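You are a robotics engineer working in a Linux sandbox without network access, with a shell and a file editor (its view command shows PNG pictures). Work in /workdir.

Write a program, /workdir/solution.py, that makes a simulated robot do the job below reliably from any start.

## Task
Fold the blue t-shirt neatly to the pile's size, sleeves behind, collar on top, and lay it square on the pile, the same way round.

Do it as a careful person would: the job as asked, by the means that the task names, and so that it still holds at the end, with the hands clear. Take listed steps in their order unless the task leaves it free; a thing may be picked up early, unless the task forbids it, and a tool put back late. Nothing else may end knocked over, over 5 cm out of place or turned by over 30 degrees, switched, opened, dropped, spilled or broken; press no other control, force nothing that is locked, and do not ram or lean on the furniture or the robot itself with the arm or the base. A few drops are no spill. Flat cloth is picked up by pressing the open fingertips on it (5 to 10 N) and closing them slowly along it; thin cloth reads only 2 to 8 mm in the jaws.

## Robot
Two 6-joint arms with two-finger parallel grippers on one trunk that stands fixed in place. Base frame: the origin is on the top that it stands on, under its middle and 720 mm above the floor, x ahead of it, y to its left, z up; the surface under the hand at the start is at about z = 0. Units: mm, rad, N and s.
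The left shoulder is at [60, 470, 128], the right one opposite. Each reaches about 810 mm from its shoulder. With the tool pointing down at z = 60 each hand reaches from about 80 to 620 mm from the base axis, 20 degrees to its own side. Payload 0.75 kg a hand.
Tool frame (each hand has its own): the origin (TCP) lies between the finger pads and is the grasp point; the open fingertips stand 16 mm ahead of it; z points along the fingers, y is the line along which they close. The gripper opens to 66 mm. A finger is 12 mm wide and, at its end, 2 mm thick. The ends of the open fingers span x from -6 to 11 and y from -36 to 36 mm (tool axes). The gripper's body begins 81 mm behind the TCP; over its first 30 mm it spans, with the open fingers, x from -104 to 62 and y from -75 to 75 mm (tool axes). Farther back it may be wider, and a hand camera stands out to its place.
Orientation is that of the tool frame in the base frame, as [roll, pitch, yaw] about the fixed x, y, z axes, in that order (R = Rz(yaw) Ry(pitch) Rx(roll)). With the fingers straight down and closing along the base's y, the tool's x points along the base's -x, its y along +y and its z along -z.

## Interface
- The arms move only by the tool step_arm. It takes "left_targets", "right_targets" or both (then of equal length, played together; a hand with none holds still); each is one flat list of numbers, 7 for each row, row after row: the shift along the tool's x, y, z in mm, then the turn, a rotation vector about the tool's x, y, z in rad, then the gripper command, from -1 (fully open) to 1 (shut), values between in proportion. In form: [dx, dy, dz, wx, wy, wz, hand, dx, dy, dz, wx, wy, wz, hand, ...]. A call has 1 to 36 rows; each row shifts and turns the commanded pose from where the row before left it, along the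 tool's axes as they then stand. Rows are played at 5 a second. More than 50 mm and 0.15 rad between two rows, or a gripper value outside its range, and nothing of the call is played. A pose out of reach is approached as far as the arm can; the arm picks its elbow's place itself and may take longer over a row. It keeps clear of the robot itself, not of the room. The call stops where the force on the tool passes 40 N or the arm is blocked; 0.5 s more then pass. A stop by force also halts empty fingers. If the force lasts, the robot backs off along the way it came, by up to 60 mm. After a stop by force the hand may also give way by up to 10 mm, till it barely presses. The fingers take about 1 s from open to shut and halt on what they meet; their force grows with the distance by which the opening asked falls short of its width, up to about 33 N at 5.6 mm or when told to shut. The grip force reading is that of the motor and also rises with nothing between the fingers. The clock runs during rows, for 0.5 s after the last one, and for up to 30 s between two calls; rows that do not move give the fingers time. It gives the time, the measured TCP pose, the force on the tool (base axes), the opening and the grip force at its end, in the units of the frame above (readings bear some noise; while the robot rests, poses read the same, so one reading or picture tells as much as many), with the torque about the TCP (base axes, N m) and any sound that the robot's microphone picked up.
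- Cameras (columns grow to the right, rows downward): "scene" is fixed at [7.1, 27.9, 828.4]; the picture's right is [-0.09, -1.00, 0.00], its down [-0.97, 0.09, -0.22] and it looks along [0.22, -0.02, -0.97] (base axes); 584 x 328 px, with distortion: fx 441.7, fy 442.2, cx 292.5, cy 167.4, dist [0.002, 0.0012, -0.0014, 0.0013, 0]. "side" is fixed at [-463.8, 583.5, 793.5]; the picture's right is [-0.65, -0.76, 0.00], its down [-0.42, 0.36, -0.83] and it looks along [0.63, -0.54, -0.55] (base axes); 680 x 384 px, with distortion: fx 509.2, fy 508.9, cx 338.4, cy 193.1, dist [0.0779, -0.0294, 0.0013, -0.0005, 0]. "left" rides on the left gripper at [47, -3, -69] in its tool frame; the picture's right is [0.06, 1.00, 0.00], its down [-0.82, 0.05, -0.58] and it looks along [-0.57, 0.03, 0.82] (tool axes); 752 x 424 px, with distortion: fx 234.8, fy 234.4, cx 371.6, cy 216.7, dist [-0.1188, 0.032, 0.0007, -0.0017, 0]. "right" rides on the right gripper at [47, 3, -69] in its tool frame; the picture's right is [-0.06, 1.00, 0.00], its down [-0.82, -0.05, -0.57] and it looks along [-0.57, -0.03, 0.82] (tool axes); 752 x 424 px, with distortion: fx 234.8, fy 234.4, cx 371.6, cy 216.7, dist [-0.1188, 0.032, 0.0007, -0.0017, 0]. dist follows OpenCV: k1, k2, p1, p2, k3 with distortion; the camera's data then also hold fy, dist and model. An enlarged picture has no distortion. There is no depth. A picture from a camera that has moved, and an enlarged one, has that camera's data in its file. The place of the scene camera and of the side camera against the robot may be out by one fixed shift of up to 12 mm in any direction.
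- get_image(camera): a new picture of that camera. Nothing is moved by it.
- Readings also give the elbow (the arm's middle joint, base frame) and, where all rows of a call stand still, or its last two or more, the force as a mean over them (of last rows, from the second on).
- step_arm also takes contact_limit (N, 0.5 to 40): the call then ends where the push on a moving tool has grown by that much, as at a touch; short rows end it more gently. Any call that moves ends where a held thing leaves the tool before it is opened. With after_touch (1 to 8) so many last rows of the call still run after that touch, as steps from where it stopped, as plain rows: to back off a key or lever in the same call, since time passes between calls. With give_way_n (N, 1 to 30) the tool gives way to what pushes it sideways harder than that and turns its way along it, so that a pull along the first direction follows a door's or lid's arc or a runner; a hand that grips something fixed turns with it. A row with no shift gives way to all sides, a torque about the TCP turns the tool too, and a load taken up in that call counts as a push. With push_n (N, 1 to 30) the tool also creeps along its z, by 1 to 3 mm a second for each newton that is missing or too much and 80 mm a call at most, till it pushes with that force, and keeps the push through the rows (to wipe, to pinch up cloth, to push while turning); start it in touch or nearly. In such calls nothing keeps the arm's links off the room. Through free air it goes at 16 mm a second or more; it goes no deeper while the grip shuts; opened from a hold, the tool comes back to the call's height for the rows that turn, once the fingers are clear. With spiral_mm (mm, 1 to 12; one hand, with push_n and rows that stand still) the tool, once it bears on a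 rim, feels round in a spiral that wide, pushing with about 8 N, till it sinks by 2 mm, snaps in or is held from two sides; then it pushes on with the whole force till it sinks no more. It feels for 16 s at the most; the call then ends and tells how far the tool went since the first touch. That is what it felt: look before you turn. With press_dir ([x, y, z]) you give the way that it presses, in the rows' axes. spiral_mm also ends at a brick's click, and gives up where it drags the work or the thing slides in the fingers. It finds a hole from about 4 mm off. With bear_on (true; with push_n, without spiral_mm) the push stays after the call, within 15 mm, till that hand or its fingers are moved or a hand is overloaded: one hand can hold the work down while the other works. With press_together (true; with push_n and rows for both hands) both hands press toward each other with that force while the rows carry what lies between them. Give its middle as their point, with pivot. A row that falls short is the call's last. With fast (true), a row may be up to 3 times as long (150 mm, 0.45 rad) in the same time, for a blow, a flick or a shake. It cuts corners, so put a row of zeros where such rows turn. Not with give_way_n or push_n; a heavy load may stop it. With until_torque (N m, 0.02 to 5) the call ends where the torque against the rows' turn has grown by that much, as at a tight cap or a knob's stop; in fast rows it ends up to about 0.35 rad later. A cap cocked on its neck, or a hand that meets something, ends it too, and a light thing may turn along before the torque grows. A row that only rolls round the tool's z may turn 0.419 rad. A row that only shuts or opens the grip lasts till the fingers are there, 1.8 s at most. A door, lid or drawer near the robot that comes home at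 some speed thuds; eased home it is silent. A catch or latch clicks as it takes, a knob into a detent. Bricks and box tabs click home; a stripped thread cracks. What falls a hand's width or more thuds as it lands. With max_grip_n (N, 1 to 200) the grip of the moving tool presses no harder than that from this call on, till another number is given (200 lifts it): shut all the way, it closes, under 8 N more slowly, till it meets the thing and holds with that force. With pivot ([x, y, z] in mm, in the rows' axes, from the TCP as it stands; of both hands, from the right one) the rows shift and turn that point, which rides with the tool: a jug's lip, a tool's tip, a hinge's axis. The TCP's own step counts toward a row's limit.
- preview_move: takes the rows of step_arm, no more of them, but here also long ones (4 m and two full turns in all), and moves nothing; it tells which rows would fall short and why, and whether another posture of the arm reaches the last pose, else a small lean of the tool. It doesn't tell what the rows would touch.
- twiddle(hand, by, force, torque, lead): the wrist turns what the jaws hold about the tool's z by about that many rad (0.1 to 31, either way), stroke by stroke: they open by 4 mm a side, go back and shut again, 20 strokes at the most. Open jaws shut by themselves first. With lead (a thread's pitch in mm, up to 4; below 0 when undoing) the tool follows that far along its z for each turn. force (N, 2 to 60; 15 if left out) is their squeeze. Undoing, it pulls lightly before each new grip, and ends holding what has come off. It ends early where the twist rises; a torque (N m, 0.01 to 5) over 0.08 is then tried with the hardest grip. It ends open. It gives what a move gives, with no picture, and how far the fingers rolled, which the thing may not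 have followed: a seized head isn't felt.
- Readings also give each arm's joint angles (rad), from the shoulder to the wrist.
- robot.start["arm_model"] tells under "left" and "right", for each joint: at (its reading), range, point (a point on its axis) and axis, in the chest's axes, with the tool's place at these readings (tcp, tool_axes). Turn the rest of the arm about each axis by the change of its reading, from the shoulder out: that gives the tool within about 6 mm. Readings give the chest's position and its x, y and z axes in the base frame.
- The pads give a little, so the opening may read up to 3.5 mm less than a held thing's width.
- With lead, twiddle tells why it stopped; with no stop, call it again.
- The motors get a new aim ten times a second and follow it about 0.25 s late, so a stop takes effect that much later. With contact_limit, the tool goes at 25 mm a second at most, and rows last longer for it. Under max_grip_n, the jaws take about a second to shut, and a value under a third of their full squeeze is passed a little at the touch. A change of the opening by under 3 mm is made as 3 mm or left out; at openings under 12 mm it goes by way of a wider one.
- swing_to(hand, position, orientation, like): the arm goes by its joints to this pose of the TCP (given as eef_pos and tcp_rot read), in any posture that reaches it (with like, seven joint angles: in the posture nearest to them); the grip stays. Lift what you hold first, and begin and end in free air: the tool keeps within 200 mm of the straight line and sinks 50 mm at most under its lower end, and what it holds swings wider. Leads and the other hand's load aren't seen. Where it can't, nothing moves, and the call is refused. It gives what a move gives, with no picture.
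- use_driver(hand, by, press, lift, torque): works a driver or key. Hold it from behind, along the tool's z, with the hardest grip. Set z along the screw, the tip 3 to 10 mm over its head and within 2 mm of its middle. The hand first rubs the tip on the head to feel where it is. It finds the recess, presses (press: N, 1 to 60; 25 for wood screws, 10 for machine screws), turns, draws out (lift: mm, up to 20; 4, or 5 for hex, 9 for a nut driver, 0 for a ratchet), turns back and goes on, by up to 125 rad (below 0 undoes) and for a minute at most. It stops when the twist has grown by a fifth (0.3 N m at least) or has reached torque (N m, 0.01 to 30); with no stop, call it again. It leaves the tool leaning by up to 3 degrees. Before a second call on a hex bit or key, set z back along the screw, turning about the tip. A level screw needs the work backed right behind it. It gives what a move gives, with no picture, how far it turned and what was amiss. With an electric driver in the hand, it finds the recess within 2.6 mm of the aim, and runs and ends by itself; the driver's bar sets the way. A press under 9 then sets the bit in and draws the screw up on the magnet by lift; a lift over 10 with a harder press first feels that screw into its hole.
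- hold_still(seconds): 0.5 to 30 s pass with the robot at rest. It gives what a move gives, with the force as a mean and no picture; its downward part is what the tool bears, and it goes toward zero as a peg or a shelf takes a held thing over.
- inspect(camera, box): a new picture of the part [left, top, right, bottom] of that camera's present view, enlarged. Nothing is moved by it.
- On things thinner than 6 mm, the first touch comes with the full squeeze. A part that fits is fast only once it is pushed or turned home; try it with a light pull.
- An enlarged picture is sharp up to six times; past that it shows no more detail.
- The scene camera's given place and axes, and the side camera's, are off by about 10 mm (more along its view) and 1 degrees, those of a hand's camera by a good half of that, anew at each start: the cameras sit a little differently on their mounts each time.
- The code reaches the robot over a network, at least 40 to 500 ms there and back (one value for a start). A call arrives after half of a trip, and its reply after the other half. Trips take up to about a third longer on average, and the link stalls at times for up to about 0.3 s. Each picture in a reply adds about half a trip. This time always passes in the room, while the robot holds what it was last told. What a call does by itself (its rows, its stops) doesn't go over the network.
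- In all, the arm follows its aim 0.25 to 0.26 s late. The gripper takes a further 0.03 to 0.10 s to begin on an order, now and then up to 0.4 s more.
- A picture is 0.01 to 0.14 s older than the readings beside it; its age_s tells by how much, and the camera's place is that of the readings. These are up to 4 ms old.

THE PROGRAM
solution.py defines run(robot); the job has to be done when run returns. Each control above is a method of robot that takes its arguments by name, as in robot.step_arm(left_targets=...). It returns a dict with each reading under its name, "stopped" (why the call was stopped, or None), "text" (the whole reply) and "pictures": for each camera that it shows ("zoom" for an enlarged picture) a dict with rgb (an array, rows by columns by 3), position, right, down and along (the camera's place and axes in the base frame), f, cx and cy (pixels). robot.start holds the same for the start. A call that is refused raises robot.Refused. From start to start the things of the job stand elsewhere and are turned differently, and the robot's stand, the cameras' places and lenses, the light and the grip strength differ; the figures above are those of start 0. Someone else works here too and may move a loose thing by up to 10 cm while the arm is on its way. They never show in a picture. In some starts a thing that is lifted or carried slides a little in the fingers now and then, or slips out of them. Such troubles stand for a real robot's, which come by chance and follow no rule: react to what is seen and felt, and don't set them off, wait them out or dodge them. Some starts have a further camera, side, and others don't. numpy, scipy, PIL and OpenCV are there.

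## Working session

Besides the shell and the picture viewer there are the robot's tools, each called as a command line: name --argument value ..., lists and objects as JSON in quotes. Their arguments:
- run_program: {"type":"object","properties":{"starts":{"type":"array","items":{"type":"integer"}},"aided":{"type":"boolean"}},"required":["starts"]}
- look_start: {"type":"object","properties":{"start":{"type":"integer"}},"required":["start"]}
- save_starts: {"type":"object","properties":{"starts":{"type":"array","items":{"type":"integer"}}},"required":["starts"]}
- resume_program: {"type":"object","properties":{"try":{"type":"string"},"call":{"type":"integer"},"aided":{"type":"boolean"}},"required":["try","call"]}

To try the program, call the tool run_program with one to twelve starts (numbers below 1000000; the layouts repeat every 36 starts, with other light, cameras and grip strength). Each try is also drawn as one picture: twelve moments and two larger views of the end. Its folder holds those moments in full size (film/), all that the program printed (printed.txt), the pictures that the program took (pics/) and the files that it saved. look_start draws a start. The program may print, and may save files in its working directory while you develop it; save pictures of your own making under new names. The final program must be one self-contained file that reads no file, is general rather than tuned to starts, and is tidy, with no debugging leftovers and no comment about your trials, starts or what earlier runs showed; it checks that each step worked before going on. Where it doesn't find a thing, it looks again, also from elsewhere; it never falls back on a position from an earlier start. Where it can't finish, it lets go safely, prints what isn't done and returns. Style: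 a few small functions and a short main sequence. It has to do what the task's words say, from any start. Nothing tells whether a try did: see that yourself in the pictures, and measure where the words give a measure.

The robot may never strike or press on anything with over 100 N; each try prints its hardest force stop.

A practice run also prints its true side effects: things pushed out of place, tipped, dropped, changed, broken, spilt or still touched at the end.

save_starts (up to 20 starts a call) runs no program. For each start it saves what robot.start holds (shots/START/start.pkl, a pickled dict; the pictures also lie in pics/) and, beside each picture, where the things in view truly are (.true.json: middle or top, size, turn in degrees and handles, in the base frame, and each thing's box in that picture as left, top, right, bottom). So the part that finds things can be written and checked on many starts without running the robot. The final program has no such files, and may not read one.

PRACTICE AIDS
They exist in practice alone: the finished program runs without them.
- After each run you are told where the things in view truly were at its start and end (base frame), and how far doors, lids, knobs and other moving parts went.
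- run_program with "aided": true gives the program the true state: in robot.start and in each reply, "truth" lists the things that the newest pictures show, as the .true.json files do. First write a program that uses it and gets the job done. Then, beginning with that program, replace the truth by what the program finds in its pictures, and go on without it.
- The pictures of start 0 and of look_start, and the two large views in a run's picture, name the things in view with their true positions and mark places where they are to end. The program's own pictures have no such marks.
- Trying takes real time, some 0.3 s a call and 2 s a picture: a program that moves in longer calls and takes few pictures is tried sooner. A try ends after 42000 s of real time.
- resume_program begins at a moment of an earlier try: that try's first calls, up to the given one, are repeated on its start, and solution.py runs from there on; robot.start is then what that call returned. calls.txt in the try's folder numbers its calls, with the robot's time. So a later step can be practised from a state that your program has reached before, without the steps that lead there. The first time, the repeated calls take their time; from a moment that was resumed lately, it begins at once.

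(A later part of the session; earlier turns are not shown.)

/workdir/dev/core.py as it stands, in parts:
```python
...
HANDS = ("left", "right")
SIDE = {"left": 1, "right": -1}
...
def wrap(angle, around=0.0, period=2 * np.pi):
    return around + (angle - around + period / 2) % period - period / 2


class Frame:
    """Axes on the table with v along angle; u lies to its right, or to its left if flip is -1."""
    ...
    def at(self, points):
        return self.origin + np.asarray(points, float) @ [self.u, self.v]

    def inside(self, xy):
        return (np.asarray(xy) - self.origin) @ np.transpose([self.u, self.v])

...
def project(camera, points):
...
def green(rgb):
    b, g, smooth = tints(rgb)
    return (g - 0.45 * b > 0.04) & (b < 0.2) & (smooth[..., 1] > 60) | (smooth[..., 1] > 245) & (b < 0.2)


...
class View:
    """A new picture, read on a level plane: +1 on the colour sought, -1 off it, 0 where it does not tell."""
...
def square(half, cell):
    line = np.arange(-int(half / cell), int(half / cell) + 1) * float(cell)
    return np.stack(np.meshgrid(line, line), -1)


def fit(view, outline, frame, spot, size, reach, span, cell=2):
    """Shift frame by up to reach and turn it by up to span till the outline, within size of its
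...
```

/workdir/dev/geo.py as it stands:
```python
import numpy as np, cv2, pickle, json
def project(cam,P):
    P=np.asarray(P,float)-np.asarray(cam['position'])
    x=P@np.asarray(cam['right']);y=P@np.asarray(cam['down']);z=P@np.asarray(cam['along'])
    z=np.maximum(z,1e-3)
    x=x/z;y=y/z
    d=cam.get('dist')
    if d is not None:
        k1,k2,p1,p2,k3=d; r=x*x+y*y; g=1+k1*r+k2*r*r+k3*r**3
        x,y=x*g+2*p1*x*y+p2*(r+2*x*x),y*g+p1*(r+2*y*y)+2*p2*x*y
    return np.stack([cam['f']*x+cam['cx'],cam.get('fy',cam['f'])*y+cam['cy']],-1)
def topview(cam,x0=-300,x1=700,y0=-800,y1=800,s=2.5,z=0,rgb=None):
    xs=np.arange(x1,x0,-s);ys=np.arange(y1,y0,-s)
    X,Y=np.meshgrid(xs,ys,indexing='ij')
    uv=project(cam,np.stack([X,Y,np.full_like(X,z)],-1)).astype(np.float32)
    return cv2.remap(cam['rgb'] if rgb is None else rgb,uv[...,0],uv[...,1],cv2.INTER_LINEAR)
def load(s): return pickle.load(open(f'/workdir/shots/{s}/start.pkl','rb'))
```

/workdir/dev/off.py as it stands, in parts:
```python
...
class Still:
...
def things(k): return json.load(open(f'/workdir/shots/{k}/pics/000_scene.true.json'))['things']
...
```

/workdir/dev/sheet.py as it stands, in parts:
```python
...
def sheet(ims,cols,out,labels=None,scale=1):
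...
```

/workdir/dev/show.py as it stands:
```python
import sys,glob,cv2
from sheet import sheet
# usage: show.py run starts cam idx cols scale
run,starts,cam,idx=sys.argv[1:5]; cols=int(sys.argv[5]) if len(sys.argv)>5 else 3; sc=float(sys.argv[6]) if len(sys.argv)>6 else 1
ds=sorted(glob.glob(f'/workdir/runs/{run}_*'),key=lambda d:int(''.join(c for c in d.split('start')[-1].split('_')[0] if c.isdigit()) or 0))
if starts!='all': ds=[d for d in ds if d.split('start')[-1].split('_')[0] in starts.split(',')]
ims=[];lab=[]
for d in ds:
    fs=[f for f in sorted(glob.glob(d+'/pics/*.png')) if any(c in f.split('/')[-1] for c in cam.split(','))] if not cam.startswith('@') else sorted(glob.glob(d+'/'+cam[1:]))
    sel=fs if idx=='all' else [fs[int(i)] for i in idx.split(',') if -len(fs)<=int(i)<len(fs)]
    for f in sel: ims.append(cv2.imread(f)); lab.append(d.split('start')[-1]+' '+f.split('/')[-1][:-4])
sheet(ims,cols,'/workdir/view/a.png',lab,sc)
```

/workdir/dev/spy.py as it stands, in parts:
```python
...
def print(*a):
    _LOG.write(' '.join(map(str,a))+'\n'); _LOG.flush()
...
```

```bash
cd /workdir/dev; cat > ld.py <<'E'
import pickle,glob,cv2,numpy as np,json
from scipy.spatial.transform import Rotation as Rot
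def pics(run,k):
    "list of (where, name, cam, readings, truth)"
    d=glob.glob(f'/workdir/runs/{run}_start{k}')[0]; L=pickle.load(open(d+'/log.pkl','rb')); F=[f for f in sorted(glob.glob(d+'/pics/*.png')) if not f.split('/')[-1].startswith('000')]; i=0; out=[]; r=None; tag=''
    for e in L:
        if e[0].startswith('pic '):
            c={k:(np.array(v) if isinstance(v,list) else v) for k,v in e[1].items()}; c['file']=F[i]; i+=1; n=e[0][4:]
            out.append((e[3] if len(e)>3 else tag,n,c,r,e[2]))
        elif e[0] in('fit','pile'): pass
        else: tag,r=e[0],e[1]
    return out
def rgb(c): c['rgb']=cv2.imread(c['file'])[...,::-1].copy(); return c
E
cat off.py; cat sheet.py; python3 -c "
from ld import *
for i,p in enumerate(pics('016',23)): print(i,p[0],p[1],p[2]['file'][-20:])
"; grep -v TEXT ../runs/016_start23/log.txt | cut -c1-170 | head -60
```

```text
"offline helpers: a stand-in for Arms that serves saved pictures"
import json,pickle,glob,time,sys
exec(open('/workdir/dev/core.py').read())
from ld import pics,rgb
from geo import load
from sheet import sheet
np.set_printoptions(suppress=True,precision=1,linewidth=200)
class Still:
    def __init__(s,name,cam,tool=None): s.cam={k:(np.array(v) if isinstance(v,list) else v) for k,v in cam.items()}; s.tool=tool; s.robot=s; s.name=name; s.mount={h:np.zeros(3) for h in HANDS}
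    def get_image(s,camera): return {'pictures':{camera:s.cam}}
    def position(s,h): return s.tool[0]
    def rotation(s,h): return Rotation.from_matrix(s.tool[1])
    def opening(s,h): return s.tool[2]
def things(k): return json.load(open(f'/workdir/shots/{k}/pics/000_scene.true.json'))['things']
def true_heap(k):
    t=[t for t in things(k) if 'blue' in t['name']][0]; A,B=np.array(t['own_corners'][2:])[:,:2]; return Frame(A,heading(B-A)+np.pi/2)
import cv2,numpy as np,sys
def sheet(ims,cols,out,labels=None,scale=1):
    ims=[cv2.resize(i,None,fx=scale,fy=scale,interpolation=cv2.INTER_AREA) if scale!=1 else i.copy() for i in ims]
    h=max(i.shape[0] for i in ims); w=max(i.shape[1] for i in ims)
    rows=(len(ims)+cols-1)//cols
    S=np.zeros((rows*h,cols*w,3),np.uint8)
    for k,i in enumerate(ims):
        if labels: cv2.putText(i,str(labels[k]),(4,16),0,0.55,(0,255,255),2)
        S[k//cols*h:k//cols*h+i.shape[0],k%cols*w:k%cols*w+i.shape[1]]=i
    cv2.imwrite(out,S)
0 calibrate.calibrate left 23/pics/002_left.png
1 calibrate.calibrate right 3/pics/003_right.png
2 find_heap scene 3/pics/004_scene.png
3 find_pile left 23/pics/005_left.png
4 find_pile right 3/pics/006_right.png
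5 measure_pile.find_end.middle_across right 3/pics/008_right.png
6 measure_pile.find_end.middle_across right 3/pics/011_right.png
7 measure_pile.find_end.middle_across right 3/pics/013_right.png
8 measure_pile.find_end.middle_across right 3/pics/015_right.png
9 take.home_in left 23/pics/020_left.png
10 take.home_in left 23/pics/022_left.png
11 take.home_in left 23/pics/024_left.png
12 take.home_in right 3/pics/027_right.png
13 take.home_in right 3/pics/029_right.png
14 take.home_in right 3/pics/031_right.png
15 take.home_in left 23/pics/041_left.png
16 take.home_in left 23/pics/043_left.png
17 take.home_in left 23/pics/045_left.png
18 take.home_in right 3/pics/054_right.png
19 take.home_in right 3/pics/056_right.png
20 take.home_in right 3/pics/059_right.png
21 measure_strip.find_end.middle_across right 3/pics/068_right.png
22 measure_strip.find_end.middle_across right 3/pics/071_right.png
23 measure_strip.find_end.middle_across left 23/pics/076_left.png
24 measure_strip.find_end.middle_across left 23/pics/078_left.png
25 measure_strip.middle_across left 23/pics/080_left.png
26 measure_pile.find_end.middle_across right 3/pics/086_right.png
27 measure_pile.find_end.middle_across right 3/pics/088_right.png
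28 measure_pile.find_end.middle_across right 3/pics/090_right.png
29 measure_pile.find_end.middle_across right 3/pics/092_right.png
1 park wall 3 clock 3.4 
    l cmd [260. 400. 300.] off [3.2 1.2 0.2] rot [ 0.3 -0.6  0.4] tilt 11 cross 1 F [8.4, -2.1, 5.1] w 65.9 gf 0
    r cmd [ 260. -400.  300.] off [ 4.9 -0.6 -0.8] rot [ 0.9  0.  -0.2] tilt 12 cross 0 F [7.3, 0.5, 5.2] w 65.9 gf 0
  MOUNT left [ 9.3  4.6 -2. ]
  MOUNT right [-7.1 -1.7 -0.5]
    FIT 0.85 moved [-12.8  71.9] turn 110
    FIT 0.18 moved [ 114.2 -153.6] turn 11
    FIT 0.47 moved [ -28. -134.] turn -19
  PILE rough [-6.1 -8. ] turn -2.5
7 measure_pile.find_end.middle_across wall 3 clock 8.6 
    r cmd [ 111. -217.  178.] off [-0.4 -0.9  3.8] rot [ 1.  -0.3 -0. ] tilt 1 cross -1 F [-0.3, 0.8, 4.4] w 65.9 gf 0
9 measure_pile.find_end.middle_across wall 1 clock 10.4 
    r cmd [ 100. -264.  113.] off [-0.9 -0.   2. ] rot [ 1.1 -0.4 -0.1] tilt 1 cross -1 F [0.9, 0.0, 4.8] w 65.9 gf 0
    END moved [63. -1.] width 62.0
11 measure_pile.find_end.middle_across wall 1 clock 12.3 
    r cmd [ -17. -174.  178.] off [ 2.  -4.6 -2. ] rot [ 0.5 -0.7  0. ] tilt 1 cross -1 F [3.3, -7.5, -4.7] w 65.9 gf 0
13 measure_pile.find_end.middle_across wall 1 clock 13.9 
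    r cmd [ -16. -186.  113.] off [0.  0.1 4.5] rot [ 0.9 -0.5  0.1] tilt 1 cross -1 F [-0.2, 1.1, 3.9] w 65.9 gf 0
    END moved [-12.5  -7. ] width 19.0
15 measure_pile.park.rise wall 1 clock 15.3 
    r cmd [ -16. -186.  170.] off [ 1.5 -2.8 -7. ] rot [-0.3 -0.9 -0.1] tilt 1 cross 0 F [-0.7, 2.1, -6.6] w 65.9 gf 0
16 measure_pile.park wall 2 clock 18.0 
    r cmd [ 260. -400.  300.] off [-2.1 -3.3 -2.7] rot [ 0.7 -0.2 -0.1] tilt 12 cross -0 F [-4.7, 0.3, -7.8] w 65.9 gf 0
  PILE near [31.8 -6.7] turn -16.2
17 take.home_in wall 2 clock 20.0 
    l cmd [166. 159. 150.] off [ 0.2  5.4 -2.9] rot [ 0.7 -0.4 -0.1] tilt 17 cross 1 F [-1.5, 4.8, 0.4] w 65.9 gf 0
    FIT 0.89 moved [12. -2.] turn 0
19 take.home_in wall 1 clock 21.4 
    l cmd [164. 171. 105.] off [0.1 1.4 2.4] rot [ 0.2 -0.5 -0.1] tilt 17 cross 1 F [0.0, -0.3, 5.2] w 65.9 gf 0
    FIT 0.89 moved [-0. -0.] turn 0
21 take.home_in wall 1 clock 22.6 
    l cmd [164. 171.  62.] off [2.8 1.2 2.8] rot [ 0.2 -0.5 -0.1] tilt 17 cross 1 F [1.0, -1.4, 5.2] w 65.9 gf 0
    FIT 0.79 moved [-0. -0.] turn 0
23 take.home_in wall 2 clock 25.3 
    r cmd [244. -49. 150.] off [-0.6 -5.2  1.6] rot [-0.2 -0.1  0. ] tilt 17 cross -0 F [-5.2, -9.9, -1.6] w 65.9 gf 0
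    FIT 0.70 moved [8.5 9.6] turn -3
25 take.home_in wall 1 clock 26.7 
    r cmd [232. -44. 105.] off [1.2 1.1 7.2] rot [ 0.4 -0.5  0.4] tilt 17 cross -1 F [0.8, 0.9, 4.6] w 65.9 gf 0
    FIT 0.83 moved [-2. -4.] turn 0
27 take.home_in wall 1 clock 27.9 
    r cmd [236. -45.  62.] off [0.5 2.5 6.3] rot [ 0.3 -0.5  0.4] tilt 17 cross -1 F [0.0, 1.7, 4.8] w 65.9 gf 0
    FIT 0.65 moved [0. 0.] turn 0
  CUFFS [1.7 2.7] [ 7.4 -7.3]
  LEVEL the second cuff and the first cuff [0, 0]
29 take.pinch wall 2 clock 29.6 
    l cmd [164. 171. 105.] off [ 2.   6.  -6.6] rot [ 1.8 -0.2  0.1] tilt 16 cross 1 F [0.2, 0.4, -7.8] w 0.0 gf 18
    r cmd [236. -45. 105.] off [-1.  -1.1 -9.5] rot [-0.8  0.6 -0.1] tilt 17 cross 1 F [2.8, 4.1, -5.1] w 0.0 gf 18
30 spread wall 4 clock 33.8 
    l cmd [160. 358. 320.] off [0.5 0.5 1.3] rot [-0.  -0.6 -0.3] tilt 23 cross 1 F [3.8, 0.2, 6.9] w 0.0 gf 18
    r cmd [160. -98. 320.] off [-1.  -2.9  2.3] rot [ 0.5 -0.2  0.2] tilt 23 cross -0 F [2.1, 3.6, 5.4] w 0.0 gf 18
31 spread wall 3 clock 36.5 
    l cmd [385. 340. 105.] off [2.  2.  4.6] rot [ 0.4 -0.6 -0.2] tilt 17 cross 1 F [1.8, 0.4, 5.3] w 0.0 gf 18
    r cmd [385. -98. 140.] off [-3.3 -1.3  1.5] rot [-0.1  0.3  0.1] tilt 23 cross 0 F [-8.6, -8.3, -1.0] w 0.0 gf 18
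32 spread.let_go wall 2 clock 39.2 
    l cmd [385. 340. 130.] off [-1.6  1.6 -7.1] rot [0.5 0.9 0. ] tilt 17 cross -1 F [1.0, 0.9, -7.3] w 30.0 gf 0
33 spread wall 2 clock 40.9 
    l cmd [280. 300. 300.] off [ 2.4  0.9 -6.8] rot [0.6 0.6 0. ] tilt 17 cross -1 F [1.5, -0.3, -7.1] w 65.9 gf 0
34 take.home_in wall 3 clock 44.3 
    l cmd [175.  48. 150.] off [ 1.1  3.6 -4.3] rot [ 0.8 -0.3 -0.2] tilt 15 cross 1 F [-1.2, 12.2, -3.4] w 65.9 gf 0
    FIT 0.81 moved [29.7 -0.8] turn 21
```

```bash
cd /workdir/dev; python3 show.py 016 23,12,7,32,20,5 left,right 0,1,2,3,4,5,6,7 8 0.33
```

```text
(no output)
```

View /workdir/view/a.png

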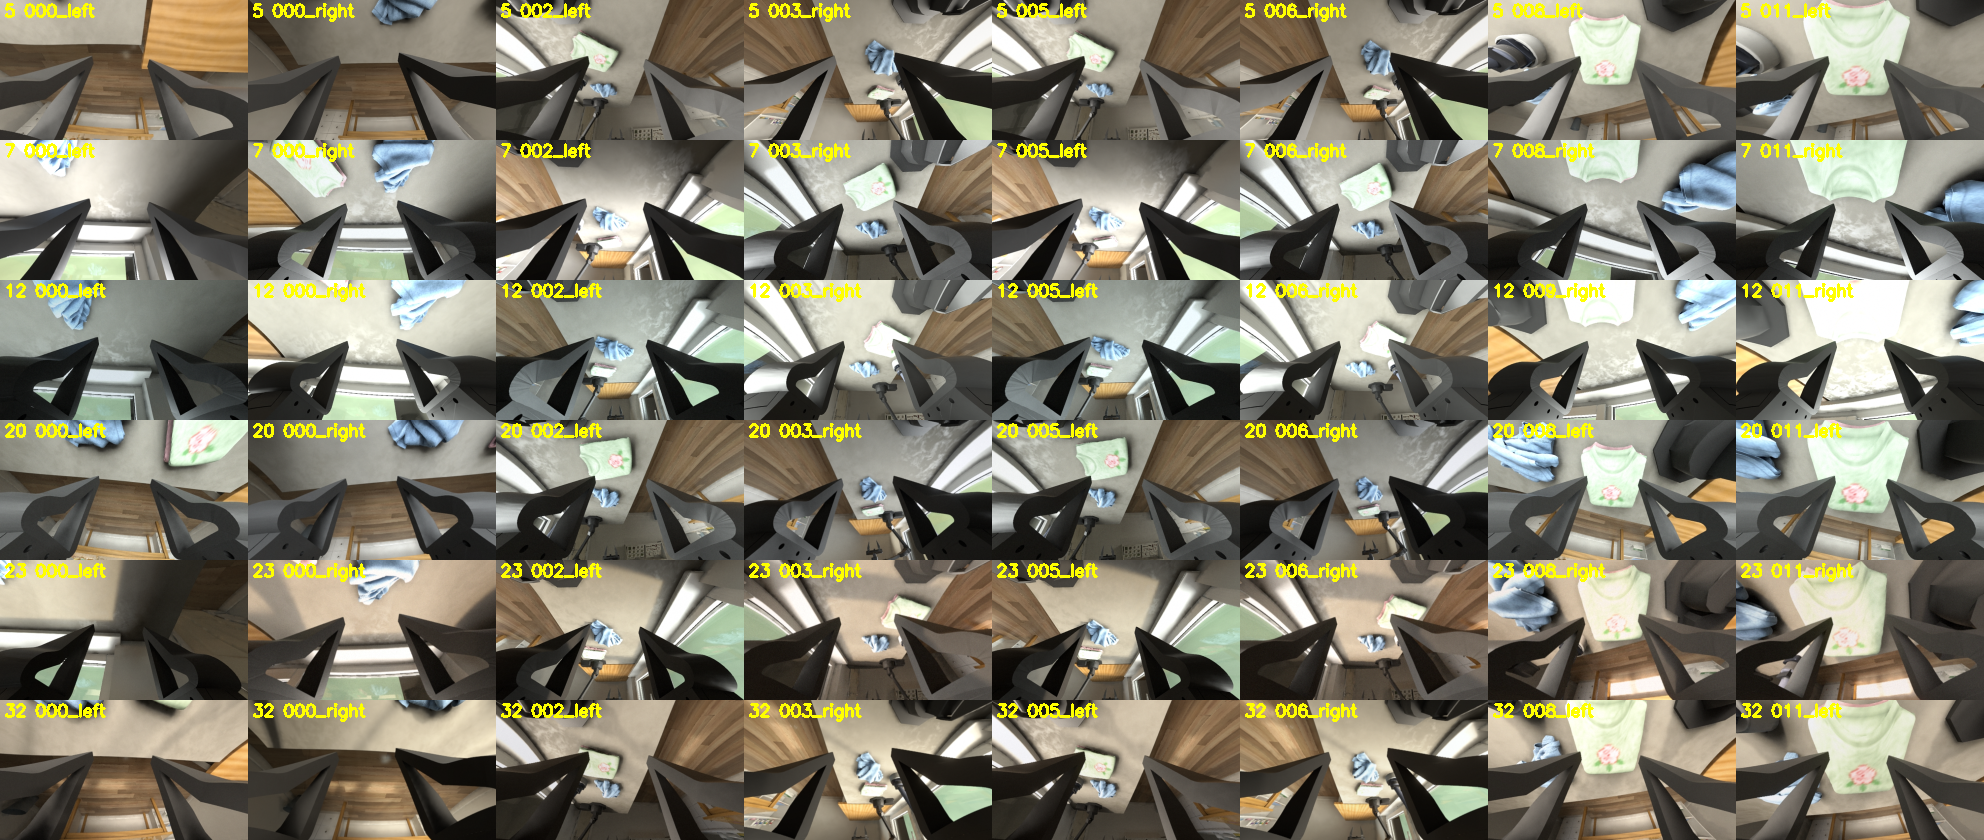

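```bash
cd /workdir/dev; cat > g1.py <<'E'
from off import *
ims=[];lab=[]
for k in (5,7,12,13,18,20,23,24,28,32,33,34):
    P=[p for p in pics('016',k) if p[0].startswith('measure_pile')][:4]
    for p in P[1::2]:
        c=rgb(p[2]); m=green(c['rgb']); im=c['rgb'][...,::-1].copy(); 
        cs,_=cv2.findContours(m.astype(np.uint8),cv2.RETR_LIST,cv2.CHAIN_APPROX_NONE); cv2.drawContours(im,cs,-1,(0,0,255),1)
        ims.append(im[:300,100:650]); lab.append(k)
sheet(ims,4,'/workdir/view/a.png',lab,0.85)
E
python3 g1.py
```

```text
(no output)
```

View /workdir/view/a.png

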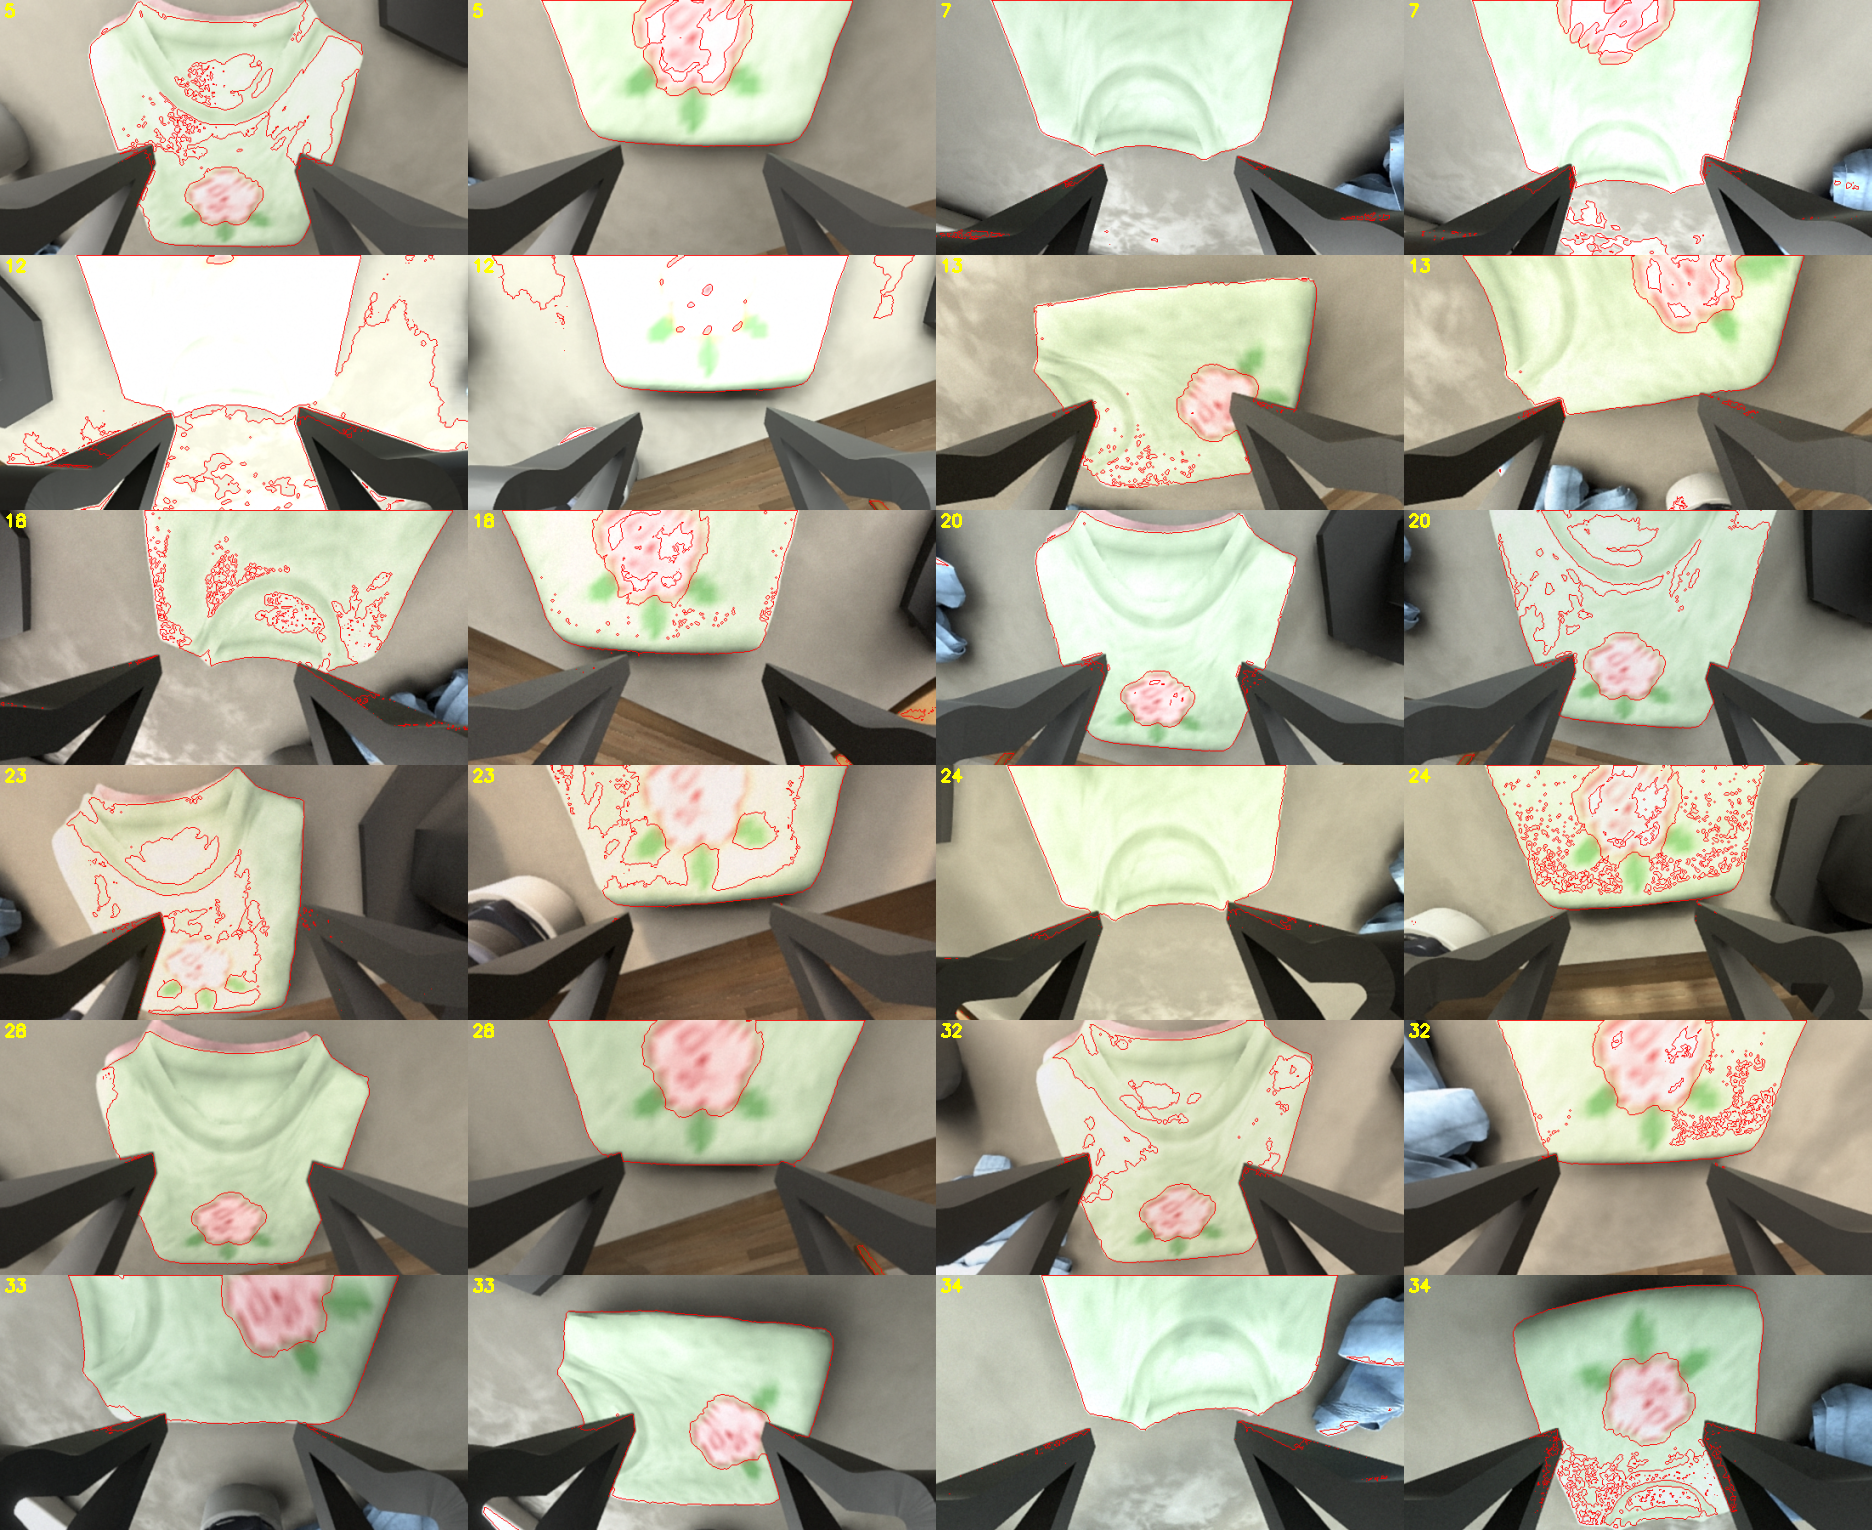

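```bash
cd /workdir/dev; cat >> off.py <<'E'
def true_pile(k):
    T=sorted([t for t in things(k%36) if 'folded' in t['name']],key=lambda t:-t['centre'][2])
    if T and T[0]['centre'][2]>25: return Frame(T[0]['centre'][:2],np.radians(T[0]['yaw']+90))
def still(p):
    n=p[1]; r=p[3]; tool=(np.array(r[n+'_eef_pos']),Rotation.from_euler('xyz',r[n+'_tcp_rot']).as_matrix(),r[n+'_gripper_width']) if n in HANDS else None
    return Still(n,rgb(p[2]),tool)
def pile_of(P):
    for p in P:
        T=sorted([t for t in p[4] or [] if 'folded' in t['name']],key=lambda t:-t['centre'][2])
        if T and T[0]['centre'][2]>25: return Frame(T[0]['centre'][:2],np.radians(T[0]['yaw']+90))
def rect(c,F,z,half=150,cell=1):
    xy=F.at(square(half,cell)*(1,-1)); px=project(c,np.concatenate([xy,np.full_like(xy[...,:1],z)],-1)).astype(np.float32)
    return cv2.remap(c['rgb'][...,::-1],px,None,cv2.INTER_LINEAR)
E
cat > g2.py <<'E'
from off import *
ims=[];lab=[]
for k in (5,7,12,13,18,20,23,24,28,32,33,34):
    P=pics('016',k); F=pile_of(P); h=[p for p in P if p[0].startswith('measure_pile')][0][1]
    S=[p for p in P if p[0]=='find_pile' and p[1]==h]+[p for p in P if p[0].startswith('measure_pile')][0:4:2]
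    for p in S:
        im=rect(rgb(p[2]),F,42); 
        for x in range(0,301,50): im[x,::4]=0; im[::4,x]=0
        ims.append(im); lab.append(k)
sheet(ims,6,'/workdir/view/a.png',lab,1)
E
python3 g2.py
```

```text
(no output)
```

View /workdir/view/a.png

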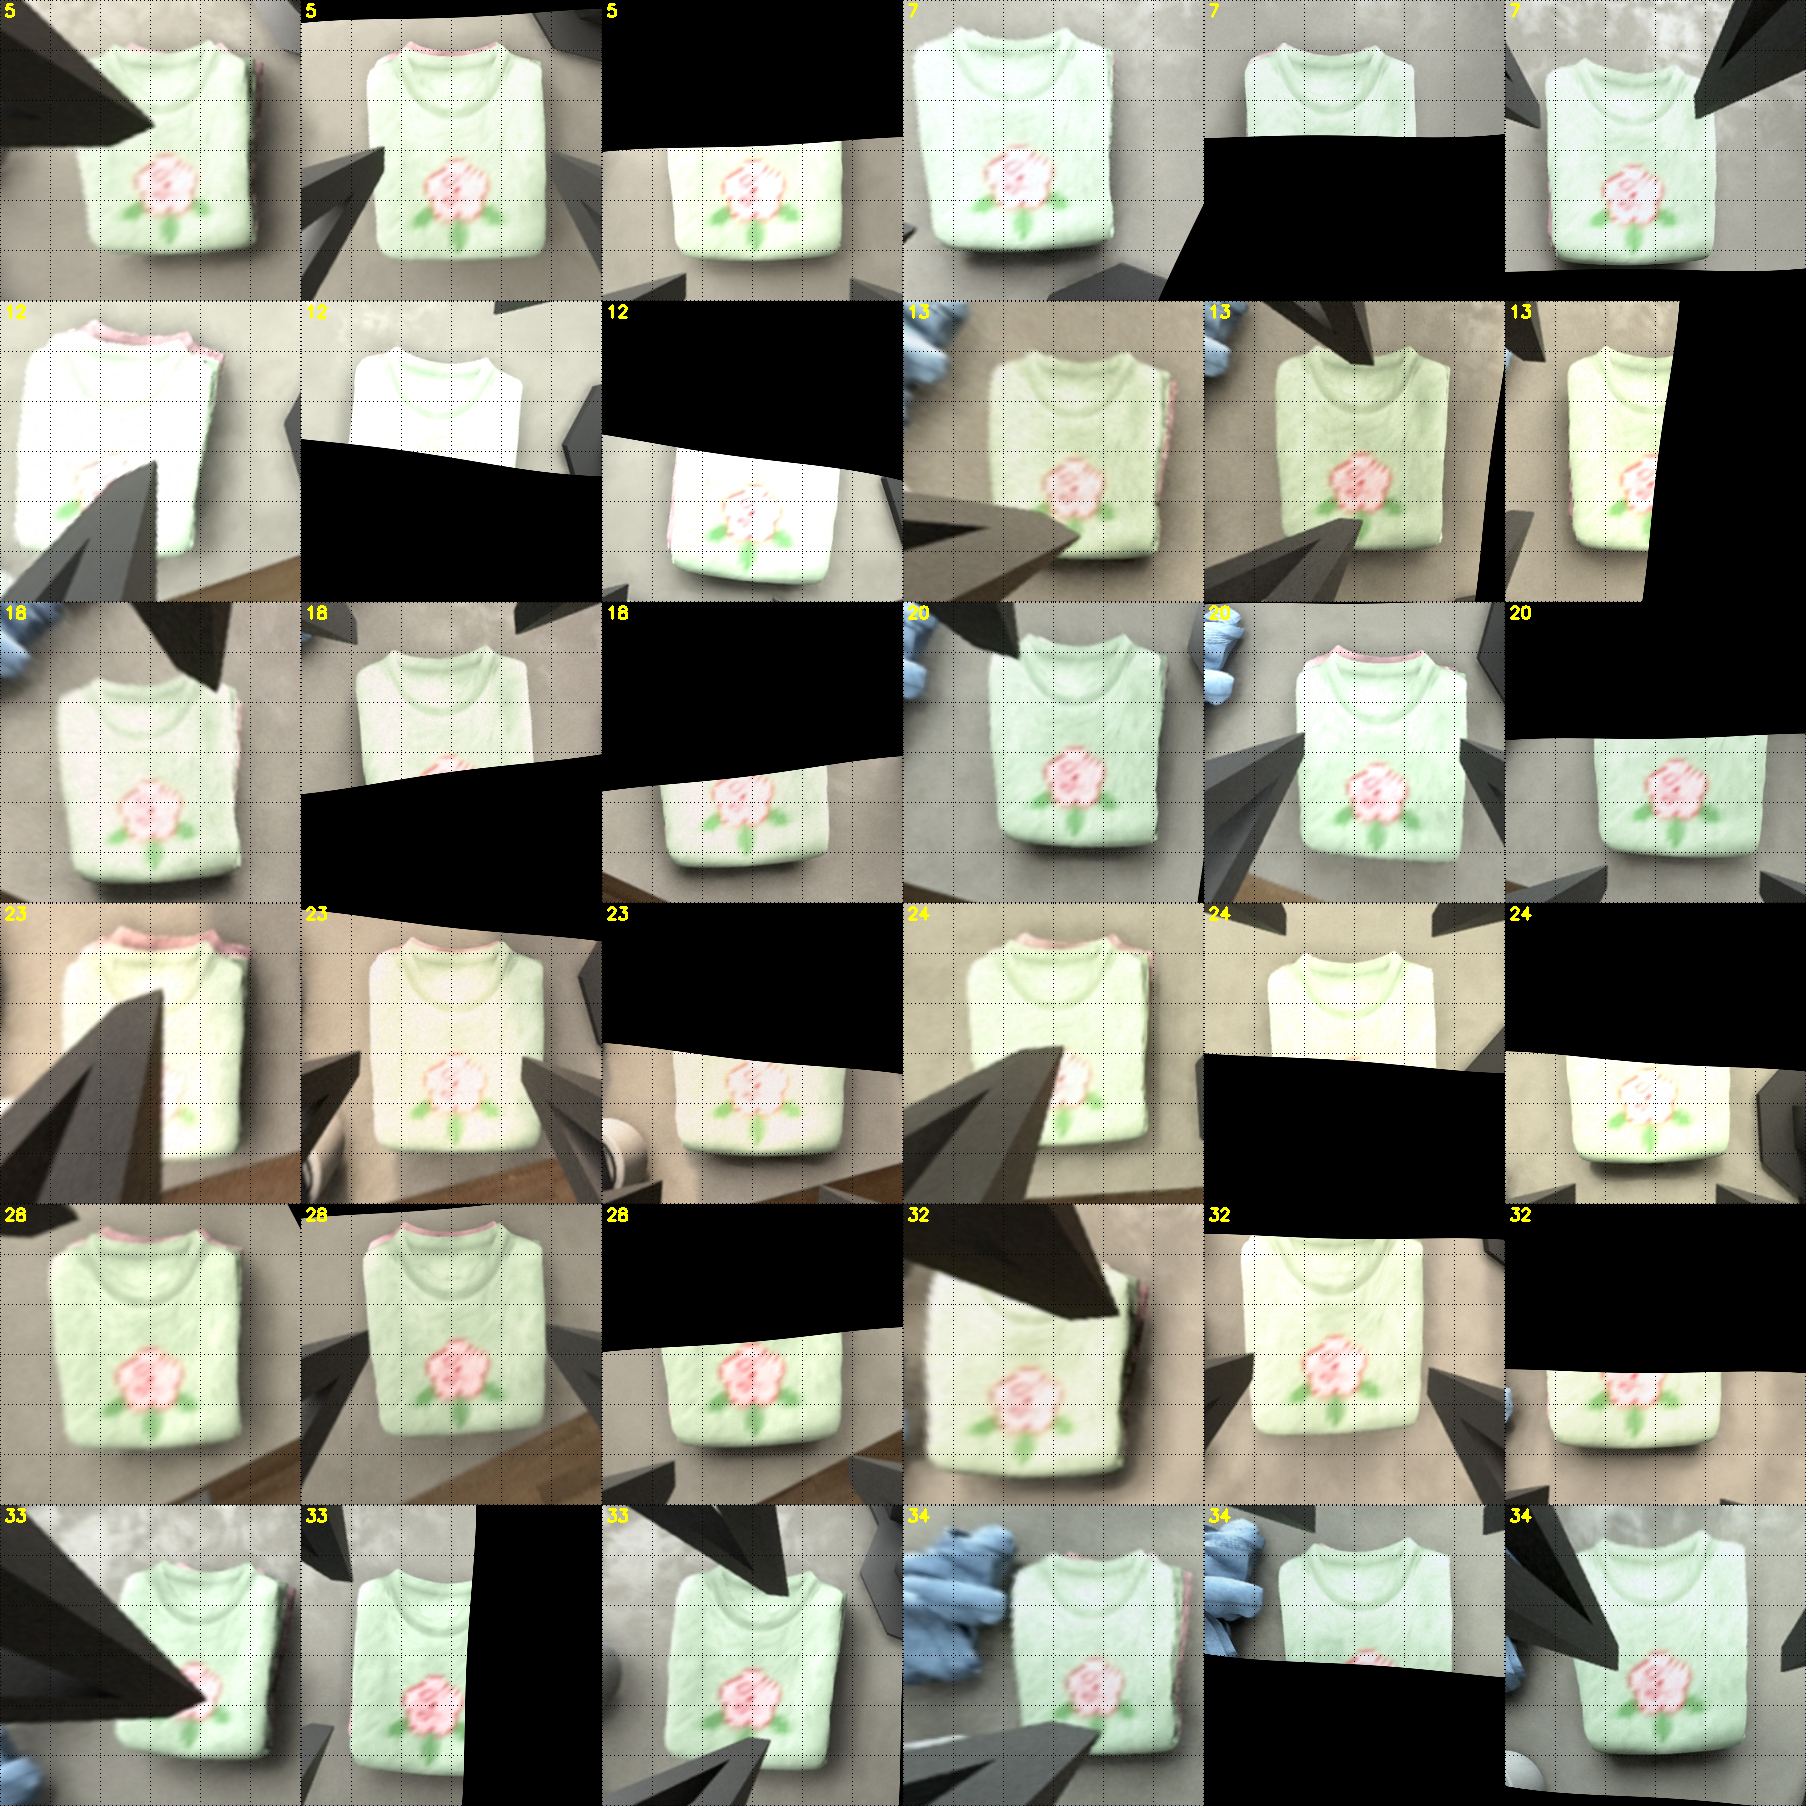

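```bash
cd /workdir/dev; cat > g3.py <<'E'
from off import *
HALF=[(0,99),(25,100),(45,107),(58,97),(86,88),(85,0),(81,-98),(72,-106),(0,-108)]
ROSE=[(30*np.sin(a),-37-30*np.cos(a)) for a in np.linspace(0,2*np.pi,13)]
PILE=HALF+ROSE+[(-u,v) for u,v in HALF[::-1]]
def pale(rgb):
    r,g,b=cv2.GaussianBlur(rgb.astype(np.float32),(0,0),1.2).transpose(2,0,1)
    light=np.log((g+20)/(275-g))+(2*g-r-b)/50
    high,low=(f(light,np.ones((41,41))) for f in(cv2.dilate,cv2.erode))
    return np.clip(2*(2*light-high-low)/(high-low+0.5),-1,1)*.5+.5
if __name__=='__main__':
  ims=[];lab=[]
  for k in (5,7,12,13,18,20,23,24,28,32,33,34):
    P=pics('016',k); F=pile_of(P); h=[p for p in P if p[0].startswith('measure_pile')][0][1]; out=[]
    for p in [p for p in P if p[0]=='find_pile']:
        V=View(still(p),p[1],pale,42); f,s=fit(V,PILE,Frame((200,230*SIDE[p[1]]),0),(0,0),(170,190),190,np.pi,4)
        out.append('%s %.2f %s %4.0f'%(p[1][0],s,F.inside(f.origin).round(),np.degrees(wrap(f.angle-F.angle))))
        if p[1]==h: ims.append(cv2.cvtColor(np.uint8(V(F.at(square(150,1)*(1,-1)))*127+128),cv2.COLOR_GRAY2BGR)); lab.append(k)
    for p in [p for p in P if p[0].startswith('measure_pile')][0:4:2]:
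        V=View(still(p),p[1],pale,42); f,s=fit(V,PILE,F,(0,0),(170,190),60,np.pi,4)
        out.append('| %.2f %s %4.0f'%(s,F.inside(f.origin).round(),np.degrees(wrap(f.angle-F.angle))))
        ims.append(cv2.cvtColor(np.uint8(V(F.at(square(150,1)*(1,-1)))*127+128),cv2.COLOR_GRAY2BGR)); lab.append(k)
    print(k,h[0],*out)
  sheet(ims,9,'/workdir/view/a.png',lab,.7)
E
python3 g3.py
```

```text
5 l l 0.47 [14.  2.]    5 r 0.24 [-396. -447.]  114 | 0.48 [ 4. -4.]    3 | 0.30 [ 4. -0.]    0
7 r l 0.24 [-596.   59.]  -28 r 0.54 [-28.  10.]    3 | 0.25 [-24.  -4.]    0 | 0.34 [-24.  -5.]    3
12 r l 0.26 [-444. -253.] -158 r 0.25 [-32.   6.]   -4 | 0.15 [-22. -13.]   -8 | 0.18 [  6. -21.]   -5
13 r l 0.25 [-461.  156.]  -38 r 0.47 [23.  1.]    1 | 0.40 [ 8. 12.]    0 | 0.21 [-0.  8.]    0
18 l l 0.47 [ -1. -19.]    3 r 0.30 [-304.   82.]   66 | 0.32 [-4. -4.]    5 | 0.22 [-12.  -1.]    5
20 l l 0.58 [21. 14.]    0 r 0.25 [-363.  -18.]  -99 | 0.40 [28. -8.]    0 | 0.35 [24.  8.]    0
23 r l 0.28 [-466. -171.]   11 r 0.40 [5. 1.]    0 | 0.38 [4. 4.]    0 | 0.24 [ 75. -40.]  -73
24 r l 0.32 [-543.  -78.]   88 r 0.43 [7. 8.]    2 | 0.20 [-4. -8.]    0 | 0.19 [  6. -60.] -167
28 l l 0.63 [-2. 15.]    2 r 0.32 [-305. -159.]   25 | 0.47 [ 3. 20.]    3 | 0.31 [-2. 20.]    5
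32 l l 0.35 [-17.  -9.]   -4 r 0.34 [-531.   47.]  176 | 0.42 [-19.  30.]    5 | 0.21 [-20.  16.]    0
33 l l 0.32 [ 36. -10.]   -3 r 0.27 [-125. -315.]  117 | 0.27 [-13. -15.]   -5 | 0.37 [-0. -4.]   -5
34 r l 0.27 [-486.  -48.]  161 r 0.45 [38.  0.]   -1 | 0.31 [12.  5.]    3 | 0.50 [ 7. 12.]    3
```

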